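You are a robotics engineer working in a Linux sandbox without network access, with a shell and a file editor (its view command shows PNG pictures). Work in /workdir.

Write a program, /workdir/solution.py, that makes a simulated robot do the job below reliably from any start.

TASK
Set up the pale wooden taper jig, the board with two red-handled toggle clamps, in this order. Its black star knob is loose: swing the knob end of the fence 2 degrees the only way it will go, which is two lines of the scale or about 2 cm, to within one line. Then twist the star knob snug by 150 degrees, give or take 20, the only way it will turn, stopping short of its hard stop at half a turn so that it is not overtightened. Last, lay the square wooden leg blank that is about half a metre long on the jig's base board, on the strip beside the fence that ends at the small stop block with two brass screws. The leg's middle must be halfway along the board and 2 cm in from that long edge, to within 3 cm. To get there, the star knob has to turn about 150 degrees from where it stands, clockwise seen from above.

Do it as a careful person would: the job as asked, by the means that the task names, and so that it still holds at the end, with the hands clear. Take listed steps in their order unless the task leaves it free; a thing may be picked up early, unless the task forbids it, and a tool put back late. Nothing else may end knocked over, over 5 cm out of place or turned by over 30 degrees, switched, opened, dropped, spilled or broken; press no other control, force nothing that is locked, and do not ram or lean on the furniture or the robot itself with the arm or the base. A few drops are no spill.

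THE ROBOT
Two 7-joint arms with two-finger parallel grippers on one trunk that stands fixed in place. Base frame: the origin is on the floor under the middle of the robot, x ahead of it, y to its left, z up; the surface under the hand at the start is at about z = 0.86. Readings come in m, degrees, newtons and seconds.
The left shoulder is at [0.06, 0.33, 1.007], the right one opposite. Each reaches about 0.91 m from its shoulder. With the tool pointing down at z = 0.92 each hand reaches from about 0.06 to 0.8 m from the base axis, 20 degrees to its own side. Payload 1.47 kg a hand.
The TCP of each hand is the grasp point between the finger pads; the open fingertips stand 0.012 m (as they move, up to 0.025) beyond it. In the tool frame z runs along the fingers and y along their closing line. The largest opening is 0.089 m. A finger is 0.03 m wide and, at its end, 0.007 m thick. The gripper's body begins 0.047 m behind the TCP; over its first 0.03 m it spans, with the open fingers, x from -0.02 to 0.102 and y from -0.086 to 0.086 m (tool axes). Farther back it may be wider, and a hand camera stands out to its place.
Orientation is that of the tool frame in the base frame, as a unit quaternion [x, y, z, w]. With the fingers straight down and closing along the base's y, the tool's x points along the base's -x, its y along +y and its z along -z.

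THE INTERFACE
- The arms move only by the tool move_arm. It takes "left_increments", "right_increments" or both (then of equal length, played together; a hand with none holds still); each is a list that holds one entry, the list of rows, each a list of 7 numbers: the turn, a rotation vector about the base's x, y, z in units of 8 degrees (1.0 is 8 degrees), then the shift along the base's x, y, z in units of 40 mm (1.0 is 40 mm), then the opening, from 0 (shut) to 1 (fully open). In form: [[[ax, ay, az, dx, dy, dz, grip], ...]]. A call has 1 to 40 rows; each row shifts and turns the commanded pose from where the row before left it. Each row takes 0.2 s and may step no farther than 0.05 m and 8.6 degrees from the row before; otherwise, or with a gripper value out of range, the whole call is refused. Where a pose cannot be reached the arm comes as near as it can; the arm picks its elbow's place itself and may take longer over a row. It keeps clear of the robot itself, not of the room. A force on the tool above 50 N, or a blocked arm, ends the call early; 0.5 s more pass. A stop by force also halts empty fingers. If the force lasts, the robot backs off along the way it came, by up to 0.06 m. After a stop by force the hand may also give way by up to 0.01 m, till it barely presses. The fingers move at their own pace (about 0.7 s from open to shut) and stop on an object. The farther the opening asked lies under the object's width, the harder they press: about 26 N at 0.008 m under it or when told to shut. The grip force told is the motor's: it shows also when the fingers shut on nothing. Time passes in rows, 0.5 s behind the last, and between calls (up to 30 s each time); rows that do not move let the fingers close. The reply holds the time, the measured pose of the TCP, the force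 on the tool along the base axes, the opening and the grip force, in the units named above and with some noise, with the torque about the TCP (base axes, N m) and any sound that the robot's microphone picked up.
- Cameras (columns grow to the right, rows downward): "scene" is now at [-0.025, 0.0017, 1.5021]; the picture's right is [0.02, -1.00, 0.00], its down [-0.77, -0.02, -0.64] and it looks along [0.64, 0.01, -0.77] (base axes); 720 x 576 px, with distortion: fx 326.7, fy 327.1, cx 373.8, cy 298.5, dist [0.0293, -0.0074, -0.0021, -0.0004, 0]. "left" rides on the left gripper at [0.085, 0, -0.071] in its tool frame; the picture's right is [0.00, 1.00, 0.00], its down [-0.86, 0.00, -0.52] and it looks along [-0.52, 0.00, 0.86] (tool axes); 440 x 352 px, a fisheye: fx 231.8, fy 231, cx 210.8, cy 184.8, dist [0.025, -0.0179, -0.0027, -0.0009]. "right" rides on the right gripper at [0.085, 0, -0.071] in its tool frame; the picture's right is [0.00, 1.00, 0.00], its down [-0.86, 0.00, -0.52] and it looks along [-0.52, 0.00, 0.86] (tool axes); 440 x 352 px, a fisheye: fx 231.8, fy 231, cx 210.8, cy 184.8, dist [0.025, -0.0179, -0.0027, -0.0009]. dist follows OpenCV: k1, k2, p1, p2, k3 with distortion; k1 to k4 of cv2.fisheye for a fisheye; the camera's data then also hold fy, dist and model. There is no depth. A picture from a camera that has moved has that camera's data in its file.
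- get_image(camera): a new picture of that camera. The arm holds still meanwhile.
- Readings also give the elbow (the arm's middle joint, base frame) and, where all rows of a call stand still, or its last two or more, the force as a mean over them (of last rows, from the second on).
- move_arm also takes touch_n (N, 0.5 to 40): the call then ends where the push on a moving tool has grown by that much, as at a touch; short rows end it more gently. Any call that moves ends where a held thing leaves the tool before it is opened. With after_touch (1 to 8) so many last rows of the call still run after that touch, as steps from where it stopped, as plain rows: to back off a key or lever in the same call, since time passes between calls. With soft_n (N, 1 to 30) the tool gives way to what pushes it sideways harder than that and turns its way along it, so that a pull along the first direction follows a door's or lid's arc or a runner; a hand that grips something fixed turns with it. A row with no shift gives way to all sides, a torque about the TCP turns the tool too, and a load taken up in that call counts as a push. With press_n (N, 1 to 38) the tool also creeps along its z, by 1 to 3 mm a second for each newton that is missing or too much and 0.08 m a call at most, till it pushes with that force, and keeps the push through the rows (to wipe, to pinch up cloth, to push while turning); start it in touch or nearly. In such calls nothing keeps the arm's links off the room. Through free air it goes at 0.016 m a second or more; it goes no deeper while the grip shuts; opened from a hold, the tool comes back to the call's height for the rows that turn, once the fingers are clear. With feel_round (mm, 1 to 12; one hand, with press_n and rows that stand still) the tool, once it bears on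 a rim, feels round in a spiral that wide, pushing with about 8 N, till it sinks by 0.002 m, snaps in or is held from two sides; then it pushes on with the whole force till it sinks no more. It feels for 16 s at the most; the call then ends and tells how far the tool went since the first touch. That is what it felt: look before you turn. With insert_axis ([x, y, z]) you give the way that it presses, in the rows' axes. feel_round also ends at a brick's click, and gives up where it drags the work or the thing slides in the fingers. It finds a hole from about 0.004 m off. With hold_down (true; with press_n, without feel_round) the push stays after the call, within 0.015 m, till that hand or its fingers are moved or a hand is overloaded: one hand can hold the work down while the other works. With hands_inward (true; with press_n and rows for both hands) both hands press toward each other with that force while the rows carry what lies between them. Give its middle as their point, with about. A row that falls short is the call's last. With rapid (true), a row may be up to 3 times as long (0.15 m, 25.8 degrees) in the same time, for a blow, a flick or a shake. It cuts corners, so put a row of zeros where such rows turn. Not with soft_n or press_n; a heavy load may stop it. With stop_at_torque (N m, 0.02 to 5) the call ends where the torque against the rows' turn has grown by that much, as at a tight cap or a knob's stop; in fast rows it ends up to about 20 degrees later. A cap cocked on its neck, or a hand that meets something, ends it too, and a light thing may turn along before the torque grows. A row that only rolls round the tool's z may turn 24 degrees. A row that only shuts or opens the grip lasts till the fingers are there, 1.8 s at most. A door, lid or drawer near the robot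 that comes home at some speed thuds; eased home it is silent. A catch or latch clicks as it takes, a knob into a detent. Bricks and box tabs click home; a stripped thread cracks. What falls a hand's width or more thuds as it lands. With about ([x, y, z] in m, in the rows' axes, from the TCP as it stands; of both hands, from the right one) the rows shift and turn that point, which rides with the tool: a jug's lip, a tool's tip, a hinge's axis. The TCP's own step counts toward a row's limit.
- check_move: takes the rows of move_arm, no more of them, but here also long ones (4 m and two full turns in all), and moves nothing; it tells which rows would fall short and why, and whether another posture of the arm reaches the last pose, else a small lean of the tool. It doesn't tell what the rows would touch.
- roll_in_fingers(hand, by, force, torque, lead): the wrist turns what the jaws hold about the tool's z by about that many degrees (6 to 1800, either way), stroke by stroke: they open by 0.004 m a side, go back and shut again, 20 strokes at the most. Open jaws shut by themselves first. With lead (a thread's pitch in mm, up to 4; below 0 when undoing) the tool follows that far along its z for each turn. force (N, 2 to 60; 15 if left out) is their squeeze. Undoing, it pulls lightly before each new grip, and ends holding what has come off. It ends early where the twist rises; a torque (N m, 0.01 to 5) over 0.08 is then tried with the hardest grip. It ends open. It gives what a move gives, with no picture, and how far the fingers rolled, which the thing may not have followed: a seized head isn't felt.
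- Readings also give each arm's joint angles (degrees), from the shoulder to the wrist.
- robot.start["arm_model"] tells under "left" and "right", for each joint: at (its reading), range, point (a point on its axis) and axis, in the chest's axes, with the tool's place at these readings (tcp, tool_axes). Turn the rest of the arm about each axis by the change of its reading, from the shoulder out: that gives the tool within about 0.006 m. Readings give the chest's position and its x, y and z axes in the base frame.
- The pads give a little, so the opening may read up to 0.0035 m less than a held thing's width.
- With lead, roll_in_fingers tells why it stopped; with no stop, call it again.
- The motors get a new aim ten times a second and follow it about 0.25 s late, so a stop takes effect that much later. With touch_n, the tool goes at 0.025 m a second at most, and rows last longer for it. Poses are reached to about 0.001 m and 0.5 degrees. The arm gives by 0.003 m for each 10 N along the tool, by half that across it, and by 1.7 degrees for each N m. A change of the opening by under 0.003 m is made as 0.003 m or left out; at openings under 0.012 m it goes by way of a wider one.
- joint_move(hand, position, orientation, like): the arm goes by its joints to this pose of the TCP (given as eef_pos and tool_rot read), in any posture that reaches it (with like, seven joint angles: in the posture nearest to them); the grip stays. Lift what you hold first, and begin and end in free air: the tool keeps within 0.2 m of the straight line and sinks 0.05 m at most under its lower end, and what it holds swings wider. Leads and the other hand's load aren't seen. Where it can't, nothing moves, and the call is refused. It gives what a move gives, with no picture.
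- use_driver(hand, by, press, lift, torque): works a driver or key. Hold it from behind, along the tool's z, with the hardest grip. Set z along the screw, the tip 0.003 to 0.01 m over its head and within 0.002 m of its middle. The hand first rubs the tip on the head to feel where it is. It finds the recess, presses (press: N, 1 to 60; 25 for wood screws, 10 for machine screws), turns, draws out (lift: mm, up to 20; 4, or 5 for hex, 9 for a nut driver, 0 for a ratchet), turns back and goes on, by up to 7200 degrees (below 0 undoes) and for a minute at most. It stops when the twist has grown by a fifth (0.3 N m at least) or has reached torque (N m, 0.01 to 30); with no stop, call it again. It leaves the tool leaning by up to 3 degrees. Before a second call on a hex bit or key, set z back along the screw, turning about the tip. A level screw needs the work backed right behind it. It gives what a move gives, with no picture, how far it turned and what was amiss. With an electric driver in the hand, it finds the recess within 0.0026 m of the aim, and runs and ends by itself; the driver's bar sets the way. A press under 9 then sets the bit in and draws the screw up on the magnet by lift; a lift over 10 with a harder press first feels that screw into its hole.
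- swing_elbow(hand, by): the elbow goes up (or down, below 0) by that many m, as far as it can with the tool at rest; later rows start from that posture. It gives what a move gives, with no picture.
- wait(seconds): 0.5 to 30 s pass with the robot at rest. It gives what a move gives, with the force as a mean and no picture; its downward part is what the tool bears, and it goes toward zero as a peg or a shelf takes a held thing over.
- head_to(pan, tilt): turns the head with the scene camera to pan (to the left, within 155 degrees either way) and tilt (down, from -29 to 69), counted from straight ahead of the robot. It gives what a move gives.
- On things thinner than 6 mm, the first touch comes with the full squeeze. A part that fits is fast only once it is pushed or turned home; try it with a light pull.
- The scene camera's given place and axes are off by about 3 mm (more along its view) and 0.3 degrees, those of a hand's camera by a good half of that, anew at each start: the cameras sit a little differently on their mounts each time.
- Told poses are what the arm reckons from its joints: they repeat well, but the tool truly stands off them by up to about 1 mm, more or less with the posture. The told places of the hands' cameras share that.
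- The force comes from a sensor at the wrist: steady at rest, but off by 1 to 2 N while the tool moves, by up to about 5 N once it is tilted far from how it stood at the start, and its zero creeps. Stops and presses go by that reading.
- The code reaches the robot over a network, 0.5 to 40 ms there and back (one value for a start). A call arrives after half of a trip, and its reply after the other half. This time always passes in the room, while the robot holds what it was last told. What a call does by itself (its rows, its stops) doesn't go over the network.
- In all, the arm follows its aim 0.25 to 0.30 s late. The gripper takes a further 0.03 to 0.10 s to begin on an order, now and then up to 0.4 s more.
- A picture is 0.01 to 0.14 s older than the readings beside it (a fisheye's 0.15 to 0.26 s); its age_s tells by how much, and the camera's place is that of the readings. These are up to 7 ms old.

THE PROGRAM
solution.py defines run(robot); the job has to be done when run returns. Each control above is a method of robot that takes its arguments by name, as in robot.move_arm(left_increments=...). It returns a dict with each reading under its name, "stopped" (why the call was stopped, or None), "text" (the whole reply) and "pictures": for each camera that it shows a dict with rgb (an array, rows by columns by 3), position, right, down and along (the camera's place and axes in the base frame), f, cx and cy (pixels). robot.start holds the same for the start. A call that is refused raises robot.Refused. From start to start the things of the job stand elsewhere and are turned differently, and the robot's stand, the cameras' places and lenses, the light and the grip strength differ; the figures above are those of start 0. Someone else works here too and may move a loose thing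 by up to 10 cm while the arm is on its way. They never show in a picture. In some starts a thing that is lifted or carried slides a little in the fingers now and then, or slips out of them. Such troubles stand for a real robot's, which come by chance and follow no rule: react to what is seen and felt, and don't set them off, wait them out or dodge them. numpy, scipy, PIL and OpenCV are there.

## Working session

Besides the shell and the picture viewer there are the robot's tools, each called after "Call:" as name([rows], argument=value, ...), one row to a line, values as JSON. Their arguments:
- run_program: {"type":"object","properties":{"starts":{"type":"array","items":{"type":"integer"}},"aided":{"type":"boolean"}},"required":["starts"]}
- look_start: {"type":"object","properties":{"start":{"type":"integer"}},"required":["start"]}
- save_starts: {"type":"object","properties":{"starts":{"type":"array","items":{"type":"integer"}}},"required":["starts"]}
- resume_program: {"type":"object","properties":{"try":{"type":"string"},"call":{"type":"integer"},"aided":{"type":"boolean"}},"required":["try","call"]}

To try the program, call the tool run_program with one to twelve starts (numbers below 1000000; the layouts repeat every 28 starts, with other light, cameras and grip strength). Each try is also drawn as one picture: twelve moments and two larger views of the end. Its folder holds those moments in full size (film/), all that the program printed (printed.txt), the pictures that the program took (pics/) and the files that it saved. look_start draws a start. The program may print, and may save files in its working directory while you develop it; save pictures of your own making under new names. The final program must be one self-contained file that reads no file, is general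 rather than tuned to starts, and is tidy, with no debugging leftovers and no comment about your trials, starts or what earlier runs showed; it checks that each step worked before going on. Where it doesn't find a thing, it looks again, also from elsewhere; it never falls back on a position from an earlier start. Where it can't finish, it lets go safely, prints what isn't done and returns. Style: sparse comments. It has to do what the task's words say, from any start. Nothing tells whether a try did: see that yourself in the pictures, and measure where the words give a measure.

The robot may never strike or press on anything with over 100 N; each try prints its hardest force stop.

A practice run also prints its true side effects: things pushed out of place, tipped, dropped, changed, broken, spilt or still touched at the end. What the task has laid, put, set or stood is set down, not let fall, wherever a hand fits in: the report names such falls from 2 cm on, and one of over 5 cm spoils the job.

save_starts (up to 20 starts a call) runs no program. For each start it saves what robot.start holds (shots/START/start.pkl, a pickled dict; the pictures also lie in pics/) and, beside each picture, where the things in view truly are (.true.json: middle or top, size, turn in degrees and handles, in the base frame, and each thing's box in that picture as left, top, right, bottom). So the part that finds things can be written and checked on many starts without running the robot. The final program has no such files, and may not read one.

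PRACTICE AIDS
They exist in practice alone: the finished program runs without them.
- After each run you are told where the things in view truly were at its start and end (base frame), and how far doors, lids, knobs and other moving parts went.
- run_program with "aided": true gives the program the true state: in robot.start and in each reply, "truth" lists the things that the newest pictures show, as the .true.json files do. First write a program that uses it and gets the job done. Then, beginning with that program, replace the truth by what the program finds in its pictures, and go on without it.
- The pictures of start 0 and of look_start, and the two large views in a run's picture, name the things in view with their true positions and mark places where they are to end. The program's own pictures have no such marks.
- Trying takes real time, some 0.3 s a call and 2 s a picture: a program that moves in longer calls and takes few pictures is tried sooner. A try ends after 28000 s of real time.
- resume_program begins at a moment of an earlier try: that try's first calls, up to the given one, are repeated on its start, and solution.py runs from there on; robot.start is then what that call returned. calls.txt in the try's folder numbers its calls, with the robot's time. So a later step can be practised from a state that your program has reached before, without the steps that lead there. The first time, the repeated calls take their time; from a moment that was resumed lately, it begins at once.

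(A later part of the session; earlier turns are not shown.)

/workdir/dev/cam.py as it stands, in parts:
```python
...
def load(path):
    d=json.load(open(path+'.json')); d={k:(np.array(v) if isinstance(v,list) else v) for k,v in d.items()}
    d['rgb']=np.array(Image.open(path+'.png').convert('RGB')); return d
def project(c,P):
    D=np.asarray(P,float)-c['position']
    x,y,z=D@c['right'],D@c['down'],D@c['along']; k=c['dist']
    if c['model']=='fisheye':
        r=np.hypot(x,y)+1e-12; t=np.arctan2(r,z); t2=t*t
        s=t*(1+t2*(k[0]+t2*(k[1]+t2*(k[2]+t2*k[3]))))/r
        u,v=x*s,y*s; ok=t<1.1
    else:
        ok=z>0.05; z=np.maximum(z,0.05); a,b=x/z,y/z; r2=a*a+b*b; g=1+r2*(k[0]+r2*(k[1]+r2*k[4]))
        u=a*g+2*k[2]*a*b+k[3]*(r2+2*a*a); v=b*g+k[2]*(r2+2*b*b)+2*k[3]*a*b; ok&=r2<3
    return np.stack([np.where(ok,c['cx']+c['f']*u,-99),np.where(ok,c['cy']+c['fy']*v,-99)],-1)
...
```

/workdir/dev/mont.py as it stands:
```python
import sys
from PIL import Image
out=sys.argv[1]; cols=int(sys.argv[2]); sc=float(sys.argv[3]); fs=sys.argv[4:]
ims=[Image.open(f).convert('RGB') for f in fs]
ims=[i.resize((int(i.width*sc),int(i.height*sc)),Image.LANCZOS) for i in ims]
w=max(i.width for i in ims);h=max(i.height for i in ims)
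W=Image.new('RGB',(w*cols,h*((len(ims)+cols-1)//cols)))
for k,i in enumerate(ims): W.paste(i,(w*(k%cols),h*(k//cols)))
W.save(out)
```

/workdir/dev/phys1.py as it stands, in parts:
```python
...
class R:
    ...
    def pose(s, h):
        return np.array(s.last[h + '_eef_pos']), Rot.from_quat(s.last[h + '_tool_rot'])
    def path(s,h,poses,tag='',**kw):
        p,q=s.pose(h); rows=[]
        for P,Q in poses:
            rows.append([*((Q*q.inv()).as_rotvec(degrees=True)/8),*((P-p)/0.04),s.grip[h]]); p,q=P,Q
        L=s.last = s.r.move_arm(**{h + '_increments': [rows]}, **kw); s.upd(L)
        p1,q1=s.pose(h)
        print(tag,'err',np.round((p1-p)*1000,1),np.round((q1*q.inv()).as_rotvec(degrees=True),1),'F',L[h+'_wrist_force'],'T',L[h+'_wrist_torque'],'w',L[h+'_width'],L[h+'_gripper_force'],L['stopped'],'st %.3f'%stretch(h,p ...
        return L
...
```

Call:
run_program(starts=[28], aided=true)

```text
start 28: the program ran to its end; ended at 59 s after 53 calls; force stops 0; side effects: none; picture: runs/006_start28/film.png
truly, at the start (base frame, m): jig fence middle [0.56, -0.023, 0.897], turned to 0.0 degrees (shut 0.0, open 5.0); star knob middle [0.56, -0.268, 0.934], turned to -0.0 degrees (shut 180.0, open 0.0); footboard leg middle [0.413, 0.122, 0.882], turned -90.0 degrees; taper jig middle [0.583, -0.02, 0.884], turned -90.0 degrees; left toggle arm middle [0.538, 0.11, 0.965], turned to 87.2 degrees (shut -1.0, open 92.0); left toggle clamp middle [0.611, 0.11, 0.953], turned to 62.0 degrees (shut -3.0, open 62.0); right toggle arm middle [0.538, -0.14, 0.965], turned to 87.2 degrees (shut -1.0, open 92.0); near heel screw middle [0.486, 0.27, 0.903], slid to 0.0 (shut -0.025, open 0.014); right toggle clamp middle [0.611, -0.14,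 0.953], turned to 62.0 degrees (shut -3.0, open 62.0); inner rail clamp crank middle [0.524, -0.452, 0.937], turned to -900.0 degrees (shut 1800.0, open -2925.0); right bar clamp crank middle [0.642, 0.387, 0.944], turned to -0.6 degrees (shut 1800.0, open -2925.0); narrow rail piece middle [0.79, 0.03, 0.895], turned -91.0 degrees; wood chip middle [0.585, 0.36, 0.861], turned 67.0 degrees
truly, at the end (base frame, m): jig fence middle [0.56, -0.023, 0.897], turned to 0.0 degrees (shut 0.0, open 5.0); star knob middle [0.561, -0.268, 0.934], turned to 1.2 degrees (shut 180.0, open 0.0); footboard leg middle [0.413, 0.122, 0.882], turned -90.0 degrees; taper jig middle [0.583, -0.02, 0.884], turned -90.0 degrees; right toggle arm middle [0.539, -0.14, 0.965], turned to 87.2 degrees (shut -1.0, open 92.0); right toggle clamp middle [0.612, -0.14, 0.953], turned to 62.0 degrees (shut -3.0, open 62.0); inner rail clamp crank middle [0.524, -0.452, 0.937], turned to -900.0 degrees (shut 1800.0, open -2925.0); inner rail clamp jaw middle [0.625, -0.45, 0.923], slid to -0.008 (shut 0.016, open -0.026); direction switch middle [0.842, -0.278, 1.013], slid to 0.004 (shut -0.004, open 0.004); cordless driver middle [0.846, -0.281, 0.983], turned -164.0 degrees; battery pack middle [0.858, -0.278, 0.881], turned 12.0 degrees; chuck middle [0.92, -0.261, 1.04], turned to -0.0 degrees (shut 0.0, open 360.0); inner rail clamp middle [0.907, -0.45, 0.908], turned -90.0 degrees; left toggle arm middle [0.538, 0.11, 0.965], turned to 87.2 degrees (shut -1.0, open 92.0); left toggle clamp middle [0.611, 0.11, 0.953], turned to 62.0 degrees (shut -3.0, open 62.0); narrow rail piece middle [0.79, 0.03, 0.895], turned -91.0 degrees
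truly, parts that move: jig fence turns from 0 (shut) to 5 (open) degrees: 0 at the start, 0 to 0.2 on the way, 0 at the end; star knob turns from 180 (shut) to 0 (open) degrees: -0 at the start, -0 to 1.2 on the way, 1.2 at the end; left toggle arm turns from -1 (shut) to 92 (open) degrees: 87.2 at the start, 87.2 to 87.2 on the way, 87.2 at the end; left toggle clamp turns from -3 (shut) to 62 (open) degrees: 62 at the start, 62 to 62 on the way, 62 at the end; right toggle arm turns from -1 (shut) to 92 (open) degrees: 87.2 at the start, 87.2 to 87.2 on the way, 87.2 at the end; near heel screw slides from -25 (shut) to 14 (open) mm: 0 at the start, 0 to 0 on the way, 0 at the end; right toggle clamp turns from -3 (shut) to 62 (open) degrees: 62 at the start, 62 to 62 on the way, 62 at the end; inner rail clamp crank turns from 1800 (shut) to -2925 (open) degrees: -900 at the start, -900 to -900 on the way, -900 at the end
.3979, 1.2931] 3.0 None
at err [-0.4 -0.5 -0.5] [ 0.   0.2 -0.3] F [0.3, 0.0, 0.0] T [0.0, 0.05, 0.01] w 0.0619 0.1 None K -0.0 Fe 0.0
jaw err [-0.2  1.5  1.2] [ 0.1 -0.   0.6] F [-3.3, 1.3, 2.4] T [0.4, 0.03, 0.05] w 0.0399 27.4 None K 0.2 Fe -0.0
jaw err [0. 0. 0.] [0. 0. 0.] F [-3.1, 1.7, 2.4] T [-0.07, -0.01, 0.01] w 0.0399 28.3 None K 0.2 Fe -0.0
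jaw err [0. 0. 0.] [-0.   0.  -0.1] F [0.1, -0.1, 0.0] T [0.02, 0.01, 0.0] w 0.0623 0.1 None K 0.3 Fe 0.0
at err [-0.9  0.9  0.5] [0.  0.  0.1] F [0.0, -0.2, 0.0] T [0.03, 0.01, 0.0] w 0.0623 0.1 None K 0.3 Fe 0.0
jaw err [ 0.3 -1.4 -0.8] [-0.5  0.  -0.3] F [-0.2, -3.0, -0.2] T [0.15, -0.09, 0.01] w 0.041 27.5 None K 0.4 Fe 0.1
jaw err [0. 0. 0.] [0. 0. 0.] F [0.0, -3.2, 0.1] T [0.34, 0.06, 0.06] w 0.041 27.4 None K 0.4 Fe 0.1
jaw err [0.1 1.2 0. ] [0. 0. 0.] F [0.0, 0.1, 0.0] T [-0.01, 0.01, 0.0] w 0.0616 0.0 None K 0.5 Fe 0.1
at err [ 0.2 -0.2  0.4] [-0.  -0.3  0.1] F [-0.1, 0.0, -0.4] T [0.01, -0.01, 0.01] w 0.0616 0.1 None K 0.5 Fe 0.1
jaw err [-0.3 -1.4 -0.2] [-0.   0.5 -0.2] F [-0.5, -2.5, 0.2] T [0.04, -0.03, 0.06] w 0.0395 27.9 None K 0.1 Fe 0.1
jaw err [0. 0. 0.] [-0.1 -0.1  0. ] F [0.2, -3.2, 0.2] T [-0.01, 0.05, -0.06] w 0.0395 27.5 None K 0.1 Fe 0.1
jaw err [0.1 1.3 0.1] [0. 0. 0.] F [-0.2, 0.0, 0.1] T [-0.01, -0.02, 0.0] w 0.0623 0.1 None K 0.1 Fe 0.1
at err [0.2 0.2 0. ] [-0.2 -0.   0.1] F [0.1, 0.2, 0.0] T [-0.02, 0.01, 0.0] w 0.0623 0.0 None K 0.1 Fe 0.1
jaw err [0.5 0.2 0.1] [ 0.5 -0.1 -0.1] F [0.1, 0.5, -0.1] T [0.08, -0.08, 0.03] w 0.0407 27.8 None K 0.0 Fe 0.2
jaw err [0.  0.1 0. ] [-0.1 -0.  -0. ] F [0.1, -0.6, 0.1] T [0.02, 0.03, 0.01] w 0.0407 27.8 None K 0.1 Fe 0.2
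jaw err [0. 0. 0.] [0. 0. 0.] F [0.1, -0.2, 0.0] T [0.04, 0.01, 0.0] w 0.0623 0.0 None K 0.0 Fe 0.2
at err [-0.3  0.1 -0.1] [ 0.1  0.1 -0.1] F [-0.1, -0.1, -0.2] T [0.01, -0.01, 0.01] w 0.0623 0.1 None K 0.0 Fe 0.2
jaw err [-0.2 -2.2  0.6] [-0.6  0.1  0.1] F [0.3, -3.3, -0.3] T [0.06, -0.08, 0.02] w 0.0407 28.5 None K 1.2 Fe 0.0
jaw err [0. 0. 0.] [0. 0. 0.] F [0.5, -3.2, -0.1] T [0.16, -0.18, 0.02] w 0.0407 28.1 None K 1.2 Fe 0.0
jaw err [ 0.3  2.2 -0.1] [0. 0. 0.] F [0.0, -0.1, -0.3] T [0.01, 0.0, 0.0] w 0.0623 0.1 None K 1.2 Fe 0.0
[ 0.5602 -0.2677  0.9898]
[-0.1  0.  -0.1] [ 0.   0.8 -0.3] [-0.4 -0.5 -0.3] [-0.3 -0.7 -0.4] [-0.2 -0.5 -0.4] [ 0.  -1.   1.1] [-0.4 -0.7 -0.4] [-0.3 -0.4  0.5] [ 0.2 -0.5  0.6] [-0.1 -0.2  0.1] every row is in reach
dict_keys(['stopped', 'text', 'every row is in reach', 'truth', 'pictures'])
```

```bash
cd /workdir; head -5 runs/006_start28/printed.txt | cut -c1-700; python3 dev/mont.py pics/a.png 2 1.0 runs/006_start28/pics/00[3-9]_*.png; python3 -c "
import pickle
for s in (4,8,13,15,17,20):
    d=pickle.load(open(f'shots/{s}/start.pkl','rb')); print(s,d['left_tool_rot'],d['left_joint angles'],d['right_tool_rot'],d['right_joint angles'])"
```

```text
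JM left [-0.0001 -0.0002  0.0001] [-74.0, -30.5, -0.7, 112.0, -0.4, 78.4, 0.4] [0.0309, 0.231, 1.2861] 3.7 None
JM right [ 0.     -0.0001 -0.0002] [-65.8, -30.3, 0.5, 111.9, 0.4, 78.6, -0.1] [0.0181, -0.2361, 1.287] 3.4 None
['stopped', 'text', 'taken', 'truth', 'pictures']
JM right [0.0003 0.0006 0.0004] [38.2, -24.6, -27.4, 138.5, -29.9, 33.9, 30.4] [0.0122, -0.3979, 1.2931] 3.0 None
at err [-0.4 -0.5 -0.5] [ 0.   0.2 -0.3] F [0.3, 0.0, 0.0] T [0.0, 0.05, 0.01] w 0.0619 0.1 None K -0.0 Fe 0.0
4 [0.0, 1.0, 0.0, 0.001] [-44.5, -13.3, 7.2, 101.3, 1.6, 91.8, 142.6] [0.001, 1.0, 0.0, 0.0] [66.6, -27.4, -25.4, 104.6, -11.6, 100.3, -138.3]
8 [0.0, 1.0, 0.0, 0.0] [48.5, -4.7, 4.2, 86.2, 0.3, 98.5, -127.3] [0.0, 1.0, 0.0, 0.0] [-57.0, -24.3, 16.7, 107.1, 6.8, 96.2, 139.1]
13 [0.0, 1.0, 0.0, 0.001] [-32.5, 8.3, -6.7, 84.3, 1.0, 87.3, 140.8] [0.001, 1.0, 0.0, 0.0] [70.8, -24.4, -27.9, 96.9, -11.5, 104.6, -137.8]
15 [0.0, 1.0, 0.0, 0.001] [-31.7, 8.4, -8.9, 84.1, 1.3, 87.5, 139.4] [0.0, 1.0, 0.0, 0.0] [70.0, -29.3, -27.4, 105.7, -13.2, 100.5, -136.8]
17 [0.0, 1.0, 0.0, 0.0] [-101.4, -10.7, 25.1, 88.5, 4.6, 101.2, 104.2] [0.0, 1.0, 0.0, 0.0] [50.9, 0.4, 5.0, 81.3, -0.1, 98.3, -124.1]
20 [0.0, 1.0, 0.0, 0.0] [-60.9, -14.8, 21.4, 103.4, 5.4, 90.4, 140.0] [0.0, 1.0, 0.0, 0.0] [70.1, -27.6, -27.6, 104.2, -12.6, 100.4, -137.1]
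```

View /workdir/pics/a.png

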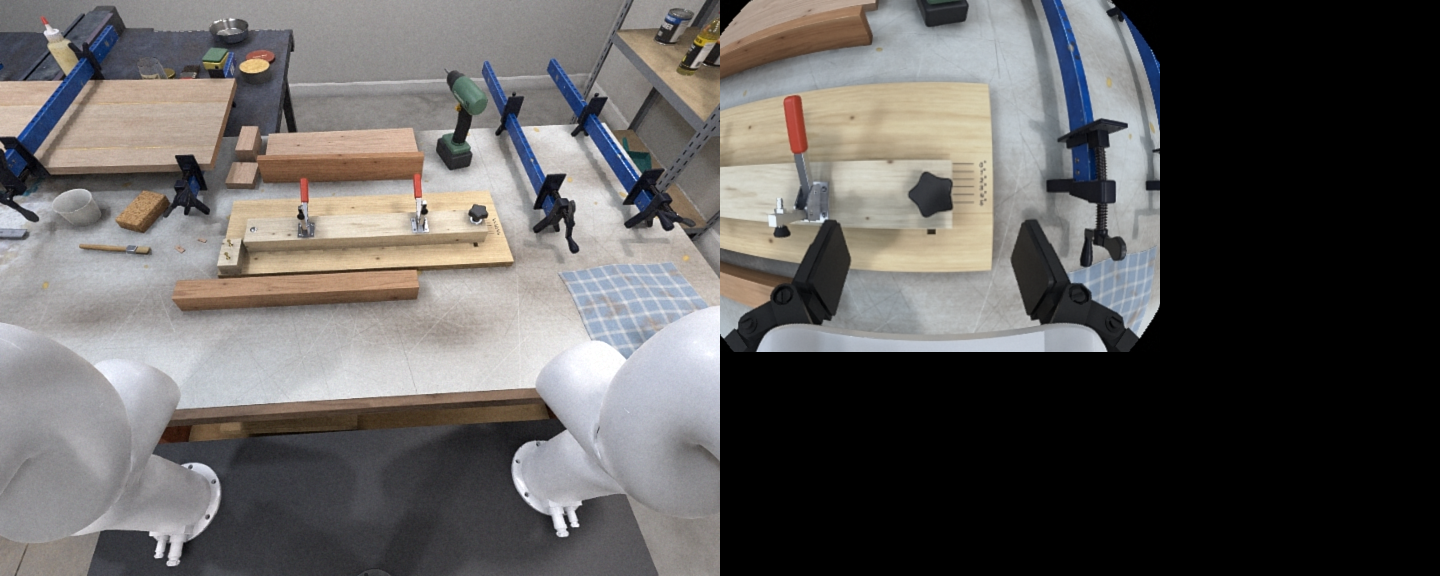

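```bash
cd /workdir; cat > dev/part1.py <<'E'
"""Set up the taper jig: swing its fence, snug its star knob, lay the leg blank on it.

Lengths are in metres, angles in degrees. A thing's pose is [x, y, yaw, z of its
underside, slope along its length]. The jig's own axes run along the board toward
the knob and across it, away from the strip that takes the leg.
"""
from collections import namedtuple

import cv2
import numpy as np
from scipy.spatial.transform import Rotation

BENCH_Z, BOARD_Z, FENCE_Z = 0.860, 0.878, 0.914
BOARD_LENGTH, BOARD_WIDTH, FENCE_WIDTH = 0.640, 0.234, 0.070
STRIP_EDGE = -BOARD_WIDTH / 2
PIVOT = np.array([-0.245, -0.023])
KNOB_ARM, KNOB_Z, KNOB_HEIGHT, LOBE_PITCH = 0.493, 0.932, 0.0115, 72.0
HANDLES, HANDLE_Z = np.array([[-0.13, 0.04], [0.12, 0.04]]), 0.962
LEG_LENGTH, LEG_SIDE = 0.483, 0.045

SWING, TWIST, LEG_INSET = 2.0, 150.0, 0.020

SHOULDERS = {"left": np.array([0.06, 0.33, 1.007]), "right": np.array([0.06, -0.33, 1.007])}
WRIST_TO_TCP, WRIST_OFFSET, EASY_STRETCH, FOLDED_STRETCH = 0.247, 0.076, 0.622, 0.33
FULL_OPENING, FINGER_REACH, FINGER_WIDTH, FINGER_THICKNESS = 0.089, 0.0235, 0.030, 0.014
HAND_CAMERA = np.array([0.085, 0.0, -0.071])
UP = np.array([0.0, 0.0, 1.0])


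class Failure(Exception):
    """A step cannot be finished."""


# ---------------------------------------------------------------- geometry

def heading(angle):
    return np.array([np.cos(np.radians(angle)), np.sin(np.radians(angle))])


def bearing(vector):
    return np.degrees(np.arctan2(vector[1], vector[0]))


def wrap(angle, period=360.0):
    return (angle + period / 2) % period - period / 2


def turned(xy, angle):
    xy = np.asarray(xy, float)
    c, s = heading(angle)
    return np.stack([c * xy[..., 0] - s * xy[..., 1], s * xy[..., 0] + c * xy[..., 1]], -1)


def to_base(pose, local):
    return pose[:2] + turned(local, pose[2])


def to_local(pose, xy):
    return turned(np.asarray(xy)[..., :2] - pose[:2], -pose[2])


def at_height(xy, z):
    xy = np.asarray(xy, float)
    return np.concatenate([xy, np.broadcast_to(z, xy.shape[:-1])[..., None]], -1)


def spin(angle):
    return Rotation.from_euler("z", angle, degrees=True)


def tool(yaw, tilt):
    """Fingers down, the camera's side toward yaw, the fingertips leaning that way by tilt."""
    return Rotation.from_euler("ZYX", [yaw, -tilt, 180], degrees=True)


def grip_pose(xy, z, floor, yaw, tilt):
    """Tool pose with the fingers' centre line through (xy, z) and their lowest corner at floor."""
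    rot = tool(yaw, tilt)
    axis = rot.apply(UP)
    tip_z = floor + FINGER_WIDTH / 2 * np.sin(np.radians(tilt))
    return at_height(xy, z) + axis * ((tip_z - z) / axis[2] - FINGER_REACH), rot


# ---------------------------------------------------------------- vision

Shape = namedtuple("Shape", "points normals side height layer contrast slack")
Fit = namedtuple("Fit", "pose support sides")


def box(length, width, height, layer, contrast, slack):
    """Outline of a box; sides 0 and 1 are the long ones, 2 and 3 the ends."""
    along = np.linspace(-1, 1, 48) * (length / 2 - 0.008)
    across = np.linspace(-1, 1, 12) * (width / 2 - 0.008)
    points = [(a, s * width / 2) for s in (-1, 1) for a in along]
    points += [(s * length / 2, b) for s in (-1, 1) for b in across]
    side = np.repeat(range(4), [48, 48, 12, 12])
    normals = np.array([[0.0, -1], [0, 1], [-1, 0], [1, 0]])[side]
    return Shape(np.array(points), normals, side, height, layer, contrast, np.array(slack))


def star():
    """Outline of the knob, with a lobe along its yaw."""
    angle = np.arange(0, 360, 6.0)
    radius = 0.0181 + 0.0024 * np.cos(np.radians(5 * angle))
    points = (radius * heading(angle)).T
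    normals = turned(np.roll(points, -1, 0) - np.roll(points, 1, 0), -90)
    normals /= np.linalg.norm(normals, axis=1, keepdims=True)
    return Shape(points, normals, (angle // 90).astype(int), KNOB_HEIGHT, "dark", 0.16,
                 np.array([0.01, 0.01, 30, 1e-5, 1e-5]))


BOARD = box(BOARD_LENGTH, BOARD_WIDTH, BOARD_Z - BENCH_Z, "pine", 0.10, [0.01, 0.01, 2, 1e-5, 1e-5])
LEG = box(LEG_LENGTH, LEG_SIDE, LEG_SIDE, "cherry", 0.12, [0.01, 0.01, 2, 0.01, 0.05])
KNOB = star()


def robot_balls(readings):
    """Balls (centre, radius) that cover both arms."""
    balls = []
    for side, shoulder in SHOULDERS.items():
        tcp = np.array(readings[side + "_eef_pos"])
        rot = Rotation.from_quat(readings[side + "_tool_rot"])
        chain = [shoulder - 0.22 * UP, shoulder, np.array(readings[side + "_elbow"]),
                 tcp + rot.apply([0, 0, -WRIST_TO_TCP])]
        for a, b in zip(chain, chain[1:]):
            balls += [(centre, 0.09) for centre in np.linspace(a, b, 5)]
        half = readings[side + "_width"] / 2
        hand = [([0, 0, -0.17], 0.06), ([0, 0, -0.10], 0.06), (HAND_CAMERA, 0.03)]
        hand += [([0, s * (half + out), z], radius) for s in (-1, 1) for out, z, radius in
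                 ((0.008, 0.010, 0.018), (0.008, -0.008, 0.018), (0.012, -0.026, 0.02), (0.03, -0.052, 0.028))]
        balls += [(tcp + rot.apply(centre), radius) for centre, radius in hand]
    return balls


class View:
    """One picture as colour layers that are read at points of the room; NaN where the robot is in the way."""

    def __init__(self, picture, readings):
        self.picture = picture
        self.origin = np.array(picture["position"], float)
        self.axes = np.array([picture["right"], picture["down"], picture["along"]], float)
        self.fisheye = picture.get("model") == "fisheye"
        self.focal = np.array([picture["f"], picture.get("fy", picture["f"])], float)
        self.centre = np.array([picture["cx"], picture["cy"]], float)
        rgb = cv2.GaussianBlur(np.asarray(picture["rgb"], np.float32), (0, 0), 0.8)
        r, g, b = np.log(rgb + 15).transpose(2, 0, 1)
        layers = {"pine": g - b - 0.75 * (r - g), "cherry": r - g,
                  "red": r - g - 0.7 * (g - b), "dark": -rgb[..., 0] / 255}
        hidden = self._hidden(readings, r.shape)
        self.layers = {name: np.where(hidden, np.nan, layer).astype(np.float32) for name, layer in layers.items()}

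    def _hidden(self, readings, size):
        rows, columns = np.mgrid[1:size[0]:3, 1:size[1]:3]
        xy = (np.stack([columns, rows], -1) - self.centre) / self.focal
        radius = np.linalg.norm(xy, axis=-1) + 1e-9
        angle = radius if self.fisheye else np.arctan(radius)
        rays = at_height(xy * (np.sin(angle) / radius)[..., None], np.cos(angle)) @ self.axes
        hidden = angle > 1.02
        for centre, ball_radius in robot_balls(readings):
            offset = centre - self.origin
            clear = offset @ offset - ball_radius ** 2
            if clear > 0:
                hidden |= rays @ offset > np.sqrt(clear)
        return cv2.resize(hidden.astype(np.uint8), size[::-1], interpolation=cv2.INTER_NEAREST) > 0

    def project(self, points):
        local = (points - self.origin) @ self.axes.T
        xy, z = local[..., :2], local[..., 2:]
        radius = np.linalg.norm(xy, axis=-1, keepdims=True) + 1e-9
        angle = np.arctan2(radius, z)
        k = np.append(self.picture.get("dist", []), np.zeros(5))
        if self.fisheye:
            xy = xy / radius * angle * np.polyval([k[3], k[2], k[1], k[0], 1], angle ** 2)
        else:
            xy = xy / np.maximum(z, 0.01)
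            r2 = (xy ** 2).sum(-1, keepdims=True)
            tangential = np.array([k[3], k[2]])
            xy = xy * (np.polyval([k[4], k[1], k[0], 1], r2) + 2 * (xy @ tangential)[..., None]) + r2 * tangential
        return np.where(angle < 1.1, self.centre + self.focal * xy, -99.0)

    def read(self, layer, points):
        """Layer values at a two-dimensional array of points."""
        return cv2.remap(self.layers[layer], self.project(points).astype(np.float32), None,
                         cv2.INTER_LINEAR, borderValue=float("nan"))

    def plan(self, layer, z, cell=0.004):
        """The layer as a map of the plane at height z, and the place of each of its cells."""
        grid = np.stack(np.meshgrid(np.arange(-0.3, 1.15, cell), np.arange(-1.15, 1.15, cell)), -1)
        return self.read(layer, at_height(grid, z)), grid

    def silhouette(self, shape, poses):
        """Outline points and normals for each pose: lower edges of the faces that show, else upper edges."""
        poses = np.atleast_2d(poses)[:, None]
        xy = poses[..., :2] + turned(shape.points, poses[..., 2])
        normals = turned(shape.normals, poses[..., 2])
        away = ((self.origin[:2] - xy) * normals).sum(-1) < 0
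        z = poses[..., 3] + poses[..., 4] * shape.points[:, 0] + shape.height * away
        return at_height(xy, z), at_height(normals, 0.0)


def blobs(mask, grid, least):
    count, labels, stats, _ = cv2.connectedComponentsWithStats(mask.astype(np.uint8))
    return [grid[labels == i] for i in range(1, count) if stats[i, cv2.CC_STAT_AREA] >= least]


def outline_score(views, shape, poses, margin):
    """How much the colour inside each posed outline stands out from that outside."""
    total = 0
    for view in views:
        points, normals = view.silhouette(shape, poses)
        step = view.read(shape.layer, points - margin * normals) - view.read(shape.layer, points + margin * normals)
        total = total + np.nan_to_num(np.clip(step / shape.contrast, -0.5, 1)).mean(1)
    return total


def climb(views, shape, pose, margins):
    size = np.linalg.norm(shape.points, axis=1).max()
    steps = np.mgrid[-2:3, -2:3, -2:3].reshape(3, -1).T
    for margin in margins:
        poses = np.tile(pose, (len(steps), 1))
        poses[:, :3] += steps * margin * np.array([0.7, 0.7, np.degrees(0.7 / size)])
        pose = poses[np.argmax(outline_score(views, shape, poses, margin) - 0.002 * (steps ** 2).sum(1))]
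    return pose


def edge_offsets(view, shape, pose, window):
    """Per outline point: offset of the nearby edge (NaN if none), its noise, visibility, pose Jacobian."""
    points, normals = (a[0] for a in view.silhouette(shape, pose))
    gain = np.linalg.norm(view.project(points + 0.001 * normals) - view.project(points), axis=1)
    pixel = 0.001 / np.clip(gain, 0.1, 5)
    count = int(min(60, 2 * window / pixel.min() + 6))
    offsets = pixel[:, None] * np.arange(-count - 3, count + 4) / 2
    profile = view.read(shape.layer, points[:, None] + offsets[..., None] * normals[:, None])
    drop, offsets = profile[:, :-6] - profile[:, 6:], offsets[:, 3:-3]
    visible = np.isfinite(drop[:, count - 1:count + 2]).all(1)
    drop = np.nan_to_num(drop)
    span = (window + 3 * pixel)[:, None]
    peak = np.argmax(drop * np.maximum(1 - (offsets / span) ** 4, 0), 1)[:, None]
    strength = np.take_along_axis(drop, peak, 1)
    weight = np.maximum(drop - 0.6 * strength, 0) * (np.abs(np.arange(2 * count + 1) - peak) <= 5) + 1e-12
    found = visible & (strength[:, 0] > 0.3 * shape.contrast)
    offset = np.where(found, (weight * offsets).sum(1) / weight.sum(1), np.nan)
    sight = points - view.origin
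    noise = 0.5 * pixel + 0.005 * np.linalg.norm(sight, axis=1)
    parallax = (sight * normals).sum(1) / -sight[:, 2]
    lever = (turned(shape.points, 90) * shape.normals).sum(1) * np.pi / 180
    jacobian = np.column_stack([normals[:, :2], lever, parallax, parallax * shape.points[:, 0]])
    return offset, noise, visible, jacobian


def refine(views, shape, pose, windows):
    """Robust least squares of the outline on the edges; tells which share of it and which sides were met."""
    prior = np.array(pose, float)
    pose = prior.copy()
    for window in windows:
        offset, noise, visible, jacobian = (
            np.concatenate(parts) for parts in zip(*(edge_offsets(view, shape, pose, window) for view in views)))
        found, offset, change = np.isfinite(offset), np.nan_to_num(offset), np.zeros(5)
        for spread in (window, window / 2, window / 4, 0, 0):
            misfit = (offset - jacobian @ change) / (noise + spread)
            weighted = jacobian.T * found / (noise * (1 + misfit ** 2)) ** 2
            change = np.linalg.solve(weighted @ jacobian + np.diag(shape.slack ** -2.0),
                                     weighted @ offset + (prior - pose) / shape.slack ** 2)
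        pose += change
    met = found & (np.abs(offset - jacobian @ change) < 0.0008 + 1.6 * noise)
    side = np.tile(shape.side, len(views))
    sides = [met[side == i].sum() >= max(4, 0.4 * visible[side == i].sum()) for i in range(4)]
    return Fit(pose, met.sum() / max(visible.sum(), 10), np.array(sides))


def handle_redness(views, poses):
    """Strongest red at each toggle handle of each jig pose; NaN for a handle out of sight."""
    poses = np.atleast_2d(poses)[:, None]
    patch = np.mgrid[-1:2, -1:2].reshape(2, -1).T * [0.008, 0.018]
    xy = poses[..., :2] + turned((HANDLES[:, None] + patch).reshape(-1, 2), poses[..., 2])
    red = np.array([view.read("red", at_height(xy, HANDLE_Z)) for view in views]).reshape(len(views), -1, 2, 9)
    strongest = np.nan_to_num(red).max((0, 3))
    return np.where(np.isfinite(red).all(3).any(0) | (strongest > 0.35), strongest, np.nan)


def find_jig(views, hint=None):
    """Pose of the pale board that carries the red handles, or None."""
    guesses = []
    for view in views:
        red, grid = view.plan("red", HANDLE_Z)
        spots = [cells.mean(0) for cells in blobs(red > 0.42, grid, 8) if len(cells) < 300]
        guesses += [[*(spot - turned(handle, yaw)), yaw, BENCH_Z, 0]
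                    for spot in spots[:40] for handle in HANDLES for yaw in range(-180, 180, 5)]
    starts = [] if hint is None else [hint]
    if guesses:
        guesses = np.array(guesses)
        score = outline_score(views, BOARD, guesses, 0.022) / len(views)
        score += 0.15 * np.nan_to_num(np.clip(handle_redness(views, guesses) / 0.2 - 1, -1, 1)).sum(1)
        starts += [climb(views, BOARD, guesses[i], (0.016, 0.008, 0.005)) for i in np.argsort(-score)[:3]]
    best, best_score = None, 0
    for rank, start in enumerate(starts):
        fit = refine(views, BOARD, start, (0.008, 0.004, 0.002))
        red = handle_redness(views, fit.pose)[0]
        known = hint is not None and rank == 0
        placed = fit.sides[:2].any() and (known or fit.sides[2:].any())
        if fit.support > 0.5 and placed and (red > 0.3).any() and not (red < 0.3).any():
            score = outline_score(views, BOARD, fit.pose, 0.006)[0] * (1.1 if known else 1)
            if score > best_score:
                best, best_score = fit.pose, score
    return best


def find_knob(view, places):
    """Pose of the star knob close to one of the places, or None."""
    guesses = np.array([[*xy, yaw, KNOB_Z, 0] for xy in places for yaw in range(0, 72, 12)])
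    start = guesses[np.argmax(outline_score([view], KNOB, guesses, 0.005))]
    start = climb([view], KNOB, start, (0.004, 0.002))
    trials = start + np.outer(np.arange(-36, 36, 4), [0, 0, 1, 0, 0])
    fit = refine([view], KNOB, trials[np.argmax(outline_score([view], KNOB, trials, 0.0015))], (0.002, 0.001, 0.001))
    return fit.pose if fit.support > 0.7 and fit.sides.sum() >= 3 else None


def find_leg(views, hint=None):
    """Pose of the reddish bar with the leg's length and width, or None."""
    starts = [] if hint is None else [hint]
    for view in views:
        cherry, grid = view.plan("cherry", BENCH_Z + 0.03)
        for level in np.arange(0.04, 0.4, 0.04):
            mask = cv2.morphologyEx((cherry > level).astype(np.uint8), cv2.MORPH_OPEN, np.ones((6, 6), np.uint8))
            for cells in blobs(mask, grid, 600):
                centre, size, yaw = cv2.minAreaRect(cells.astype(np.float32))
                fresh = all(np.linalg.norm(start[:2] - centre) > 0.015 for start in starts)
                if fresh and abs(max(size) - LEG_LENGTH) < 0.07 and min(size) < 0.13:
                    starts.append(np.array([*centre, yaw + 90 * (size[1] > size[0]), BENCH_Z + 0.005, 0]))
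    best, best_score = None, 0
    for start in starts:
        fit = refine(views, LEG, climb(views, LEG, start, (0.014, 0.007)), (0.010, 0.005, 0.003, 0.002))
        if fit.support > 0.6 and fit.sides[:2].all() and fit.sides[2:].any() and abs(fit.pose[3] - BOARD_Z) < 0.045:
            score = outline_score(views, LEG, fit.pose, 0.007)[0] * fit.sides.sum()
            if score > best_score:
                best, best_score = fit.pose, score
    return best


def fence_angle(jig, knob):
    return -bearing(to_local(jig, knob) - PIVOT)
E
cat > dev/t1.py <<'E'
import sys,json,pickle,time; sys.path.insert(0,'dev')
from part1 import *
for s in range(28):
    T={}
    for c in ('left','right','scene'):
        for t in json.load(open(f'shots/{s}/pics/000_{c}.true.json'))['things']: T[t['name']]=t
    st=pickle.load(open(f'shots/{s}/start.pkl','rb')); out=[]
    t0=time.time()
    for c in ('scene','left','right'):
        v=[View(st['pictures'][c],st)]
        for nm,f,per in (('taper jig',find_jig,360),('footboard leg',find_leg,180)):
            p=f(v); t=T[nm]
            out.append('%s:%s'%(c[0]+nm[0],'-'.center(19) if p is None else '%4.0f%4.0f%5.1f%4.0f  '%(*(1000*(p[:2]-t['centre'][:2])),wrap(p[2]-t['yaw'],per),1000*(p[3]-.86))))
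    print('%2d'%s,*out,'%.1f'%(time.time()-t0))
E
python3 dev/t1.py
```

```text
 0 st:   8  -7 -0.7  -0   sf:  -2  -0 -1.4  14   lt:  -1   1 -0.0  -0   lf:  -1   3 -0.2   2   rt:   0  -3  0.1  -0   rf:  -8 -13 -1.5  24   0.6
 1 st:   9   5 -0.1  -0   sf:   7   6 -0.1  -1   lt:         -          lf:   3  -4  1.1  -8   rt:   2  -4 -0.5  -0   rf:         -          0.5
 2 st:   5   3 -0.2  -0   sf:   4   4  0.4  -1   lt:         -          lf:   2  -2  0.6  -6   rt:   1   3  0.0  -0   rf:   1   7  0.4  -5   0.6
 3 st:   8   1 -0.1   0   sf:   3  -1  0.1   3   lt:  -0   2  0.1  -0   lf:  -1   4 -0.0  -0   rt:   4  -1 -0.0  -0   rf:         -          0.5
 4 st:   3   1  0.4  -0   sf:  -2   3 -0.4   8   lt:         -          lf:         -          rt:   5  -1 -0.4  -0   rf:   7   4  0.7  -7   0.6
 5 st:   9   2 -1.1  -0   sf:  -4  -1 -0.3   7   lt:         -          lf:  -3   4 -2.3   7   rt:   4  -7 -1.3  -0   rf:         -          0.6
 6 st:   9  -0 -0.4  -0   sf:  -2   2  0.5   8   lt:  -1  -6  0.1  -0   lf: 392 -50 -3.1   3   rt:         -          rf:         -          0.5
 7 st:         -          sf:         -          lt:         -          lf:         -          rt:   5  -5  0.2  -0   rf:         -          0.5
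 8 st:   5   1  0.2  -0   sf:   3  -3  0.2  -5   lt:         -          lf:   0  -4 -0.1  -3   rt:   1  -0  0.3  -0   rf:   2   1 -0.3  -5   0.4
 9 st:   2  -1  0.2  -0   sf:   4  -2 -0.1  -4   lt:  -0   1  0.2  -0   lf:   1   2 -0.2  -4   rt:   1  -1  0.1  -0   rf:  -1   0 -0.3  -1   0.4
10 st:   6   3  0.4  -0   sf:   5   2  0.9  -2   lt:  -2  -0  0.6  -0   lf:  -1  -2  0.2  -3   rt:   3  -1  0.2  -0   rf:         -          0.4
11 st:   3   7 -0.6  -0   sf:         -          lt:   0  -2 -0.1  -0   lf:   5   2  0.4  -7   rt:  -1  -6 -0.0  -0   rf:         -          0.4
12 st:   7  -3 -0.3  -0   sf:   8  -1 -0.6  -3   lt:         -          lf:   4 -10  1.0  -6   rt:  -1  -6 -0.2  -0   rf:   5   1  0.1 -10   0.4
13 st:  -1   7  0.2  -0   sf:  -1   5  0.1  -2   lt:         -          lf:         -          rt:   1  -2 -0.0  -0   rf:   3  -0  0.2  -6   0.4
14 st:   9   1 -1.0  -0   sf:  -0   2 -1.2   9   lt:         -          lf:         -          rt:   5  -2 -0.5  -0   rf:   1  -2 -0.6   5   0.4
15 st:   4   0  0.4  -0   sf:   3   0  0.4  -3   lt:  -5  -0 -1.1  -0   lf:         -          rt:  -3   2  0.2  -0   rf:  -3   3  0.1  -2   0.4
16 st:  10   0  0.0  -0   sf:   8  -2  0.5  -0   lt:         -          lf:         -          rt:   1   1 -0.3  -0   rf:   1   3 -0.3  -5   0.4
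17 st:   7   3 -0.0  -0   sf:         -          lt:  -2  -3 -0.5  -0   lf:   1   1 -0.2   2   rt:         -          rf:         -          0.4
18 st:   8 -10 -0.5  -0   sf:   5  -8  0.4   0   lt:         -          lf:  -0  -2  0.2  -5   rt:  -1  -2 -0.3  -0   rf:         -          0.4
19 st:  15   2 -0.2   0   sf:  10   1  0.5   2   lt:  -3   3  0.1  -0   lf:  -0  -1  0.1  -6   rt:   1  -4 -0.0  -0   rf:  -1  -2 -0.2  -2   0.5
20 st:   9   7 -0.5  -0   sf:   9   5  0.3  -2   lt:         -          lf:         -          rt:  -2  -2  0.1  -0   rf:   1   0  0.4  -7   0.4
21 st:   2  -3  0.4  -0   sf:   2  -3  0.4  -3   lt:         -          lf:   2  -2  0.1  -2   rt:  -0  -1  0.2  -0   rf:   0   3  0.3  -6   0.6
22 st:  -3   1  0.2  -0   sf:   1   1 -0.2  -5   lt:         -          lf:         -          rt:  -1   1  0.2  -0   rf:   1   2  0.4  -5   0.6
23 st:   5   3  0.3  -0   sf:  -1   3  0.2   3   lt:         -          lf:  -1  -5 -0.1  -1   rt:   3  -1  0.2  -0   rf:   4   2 -0.0  -3   0.6
24 st:   2  -3  0.1  -0   sf:   2  -2  0.1  -2   lt:  -1  -4 -0.2  -0   lf:  -0  -3 -0.2  -1   rt:   1  -4  0.1  -0   rf:         -          0.6
25 st:         -          sf:  -4  -3 -1.2  10   lt:         -          lf: -11   4 -2.3  10   rt:   3  -1 -0.6  -0   rf:         -          0.6
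26 st:   4   0 -0.2  -0   sf:   3  -1  0.6  -2   lt:         -          lf:   2  -3  0.1  -2   rt:  -1  -4 -0.4  -0   rf:   3   0 -0.2  -8   0.6
27 st:   4  -2 -0.4   0   sf:   4  -3  0.5  -2   lt:  -2  -1 -0.5  -0   lf:  -0  -4  0.3  -4   rt:   3  -1 -0.3  -0   rf:   3   0 -0.1  -2   0.6
```

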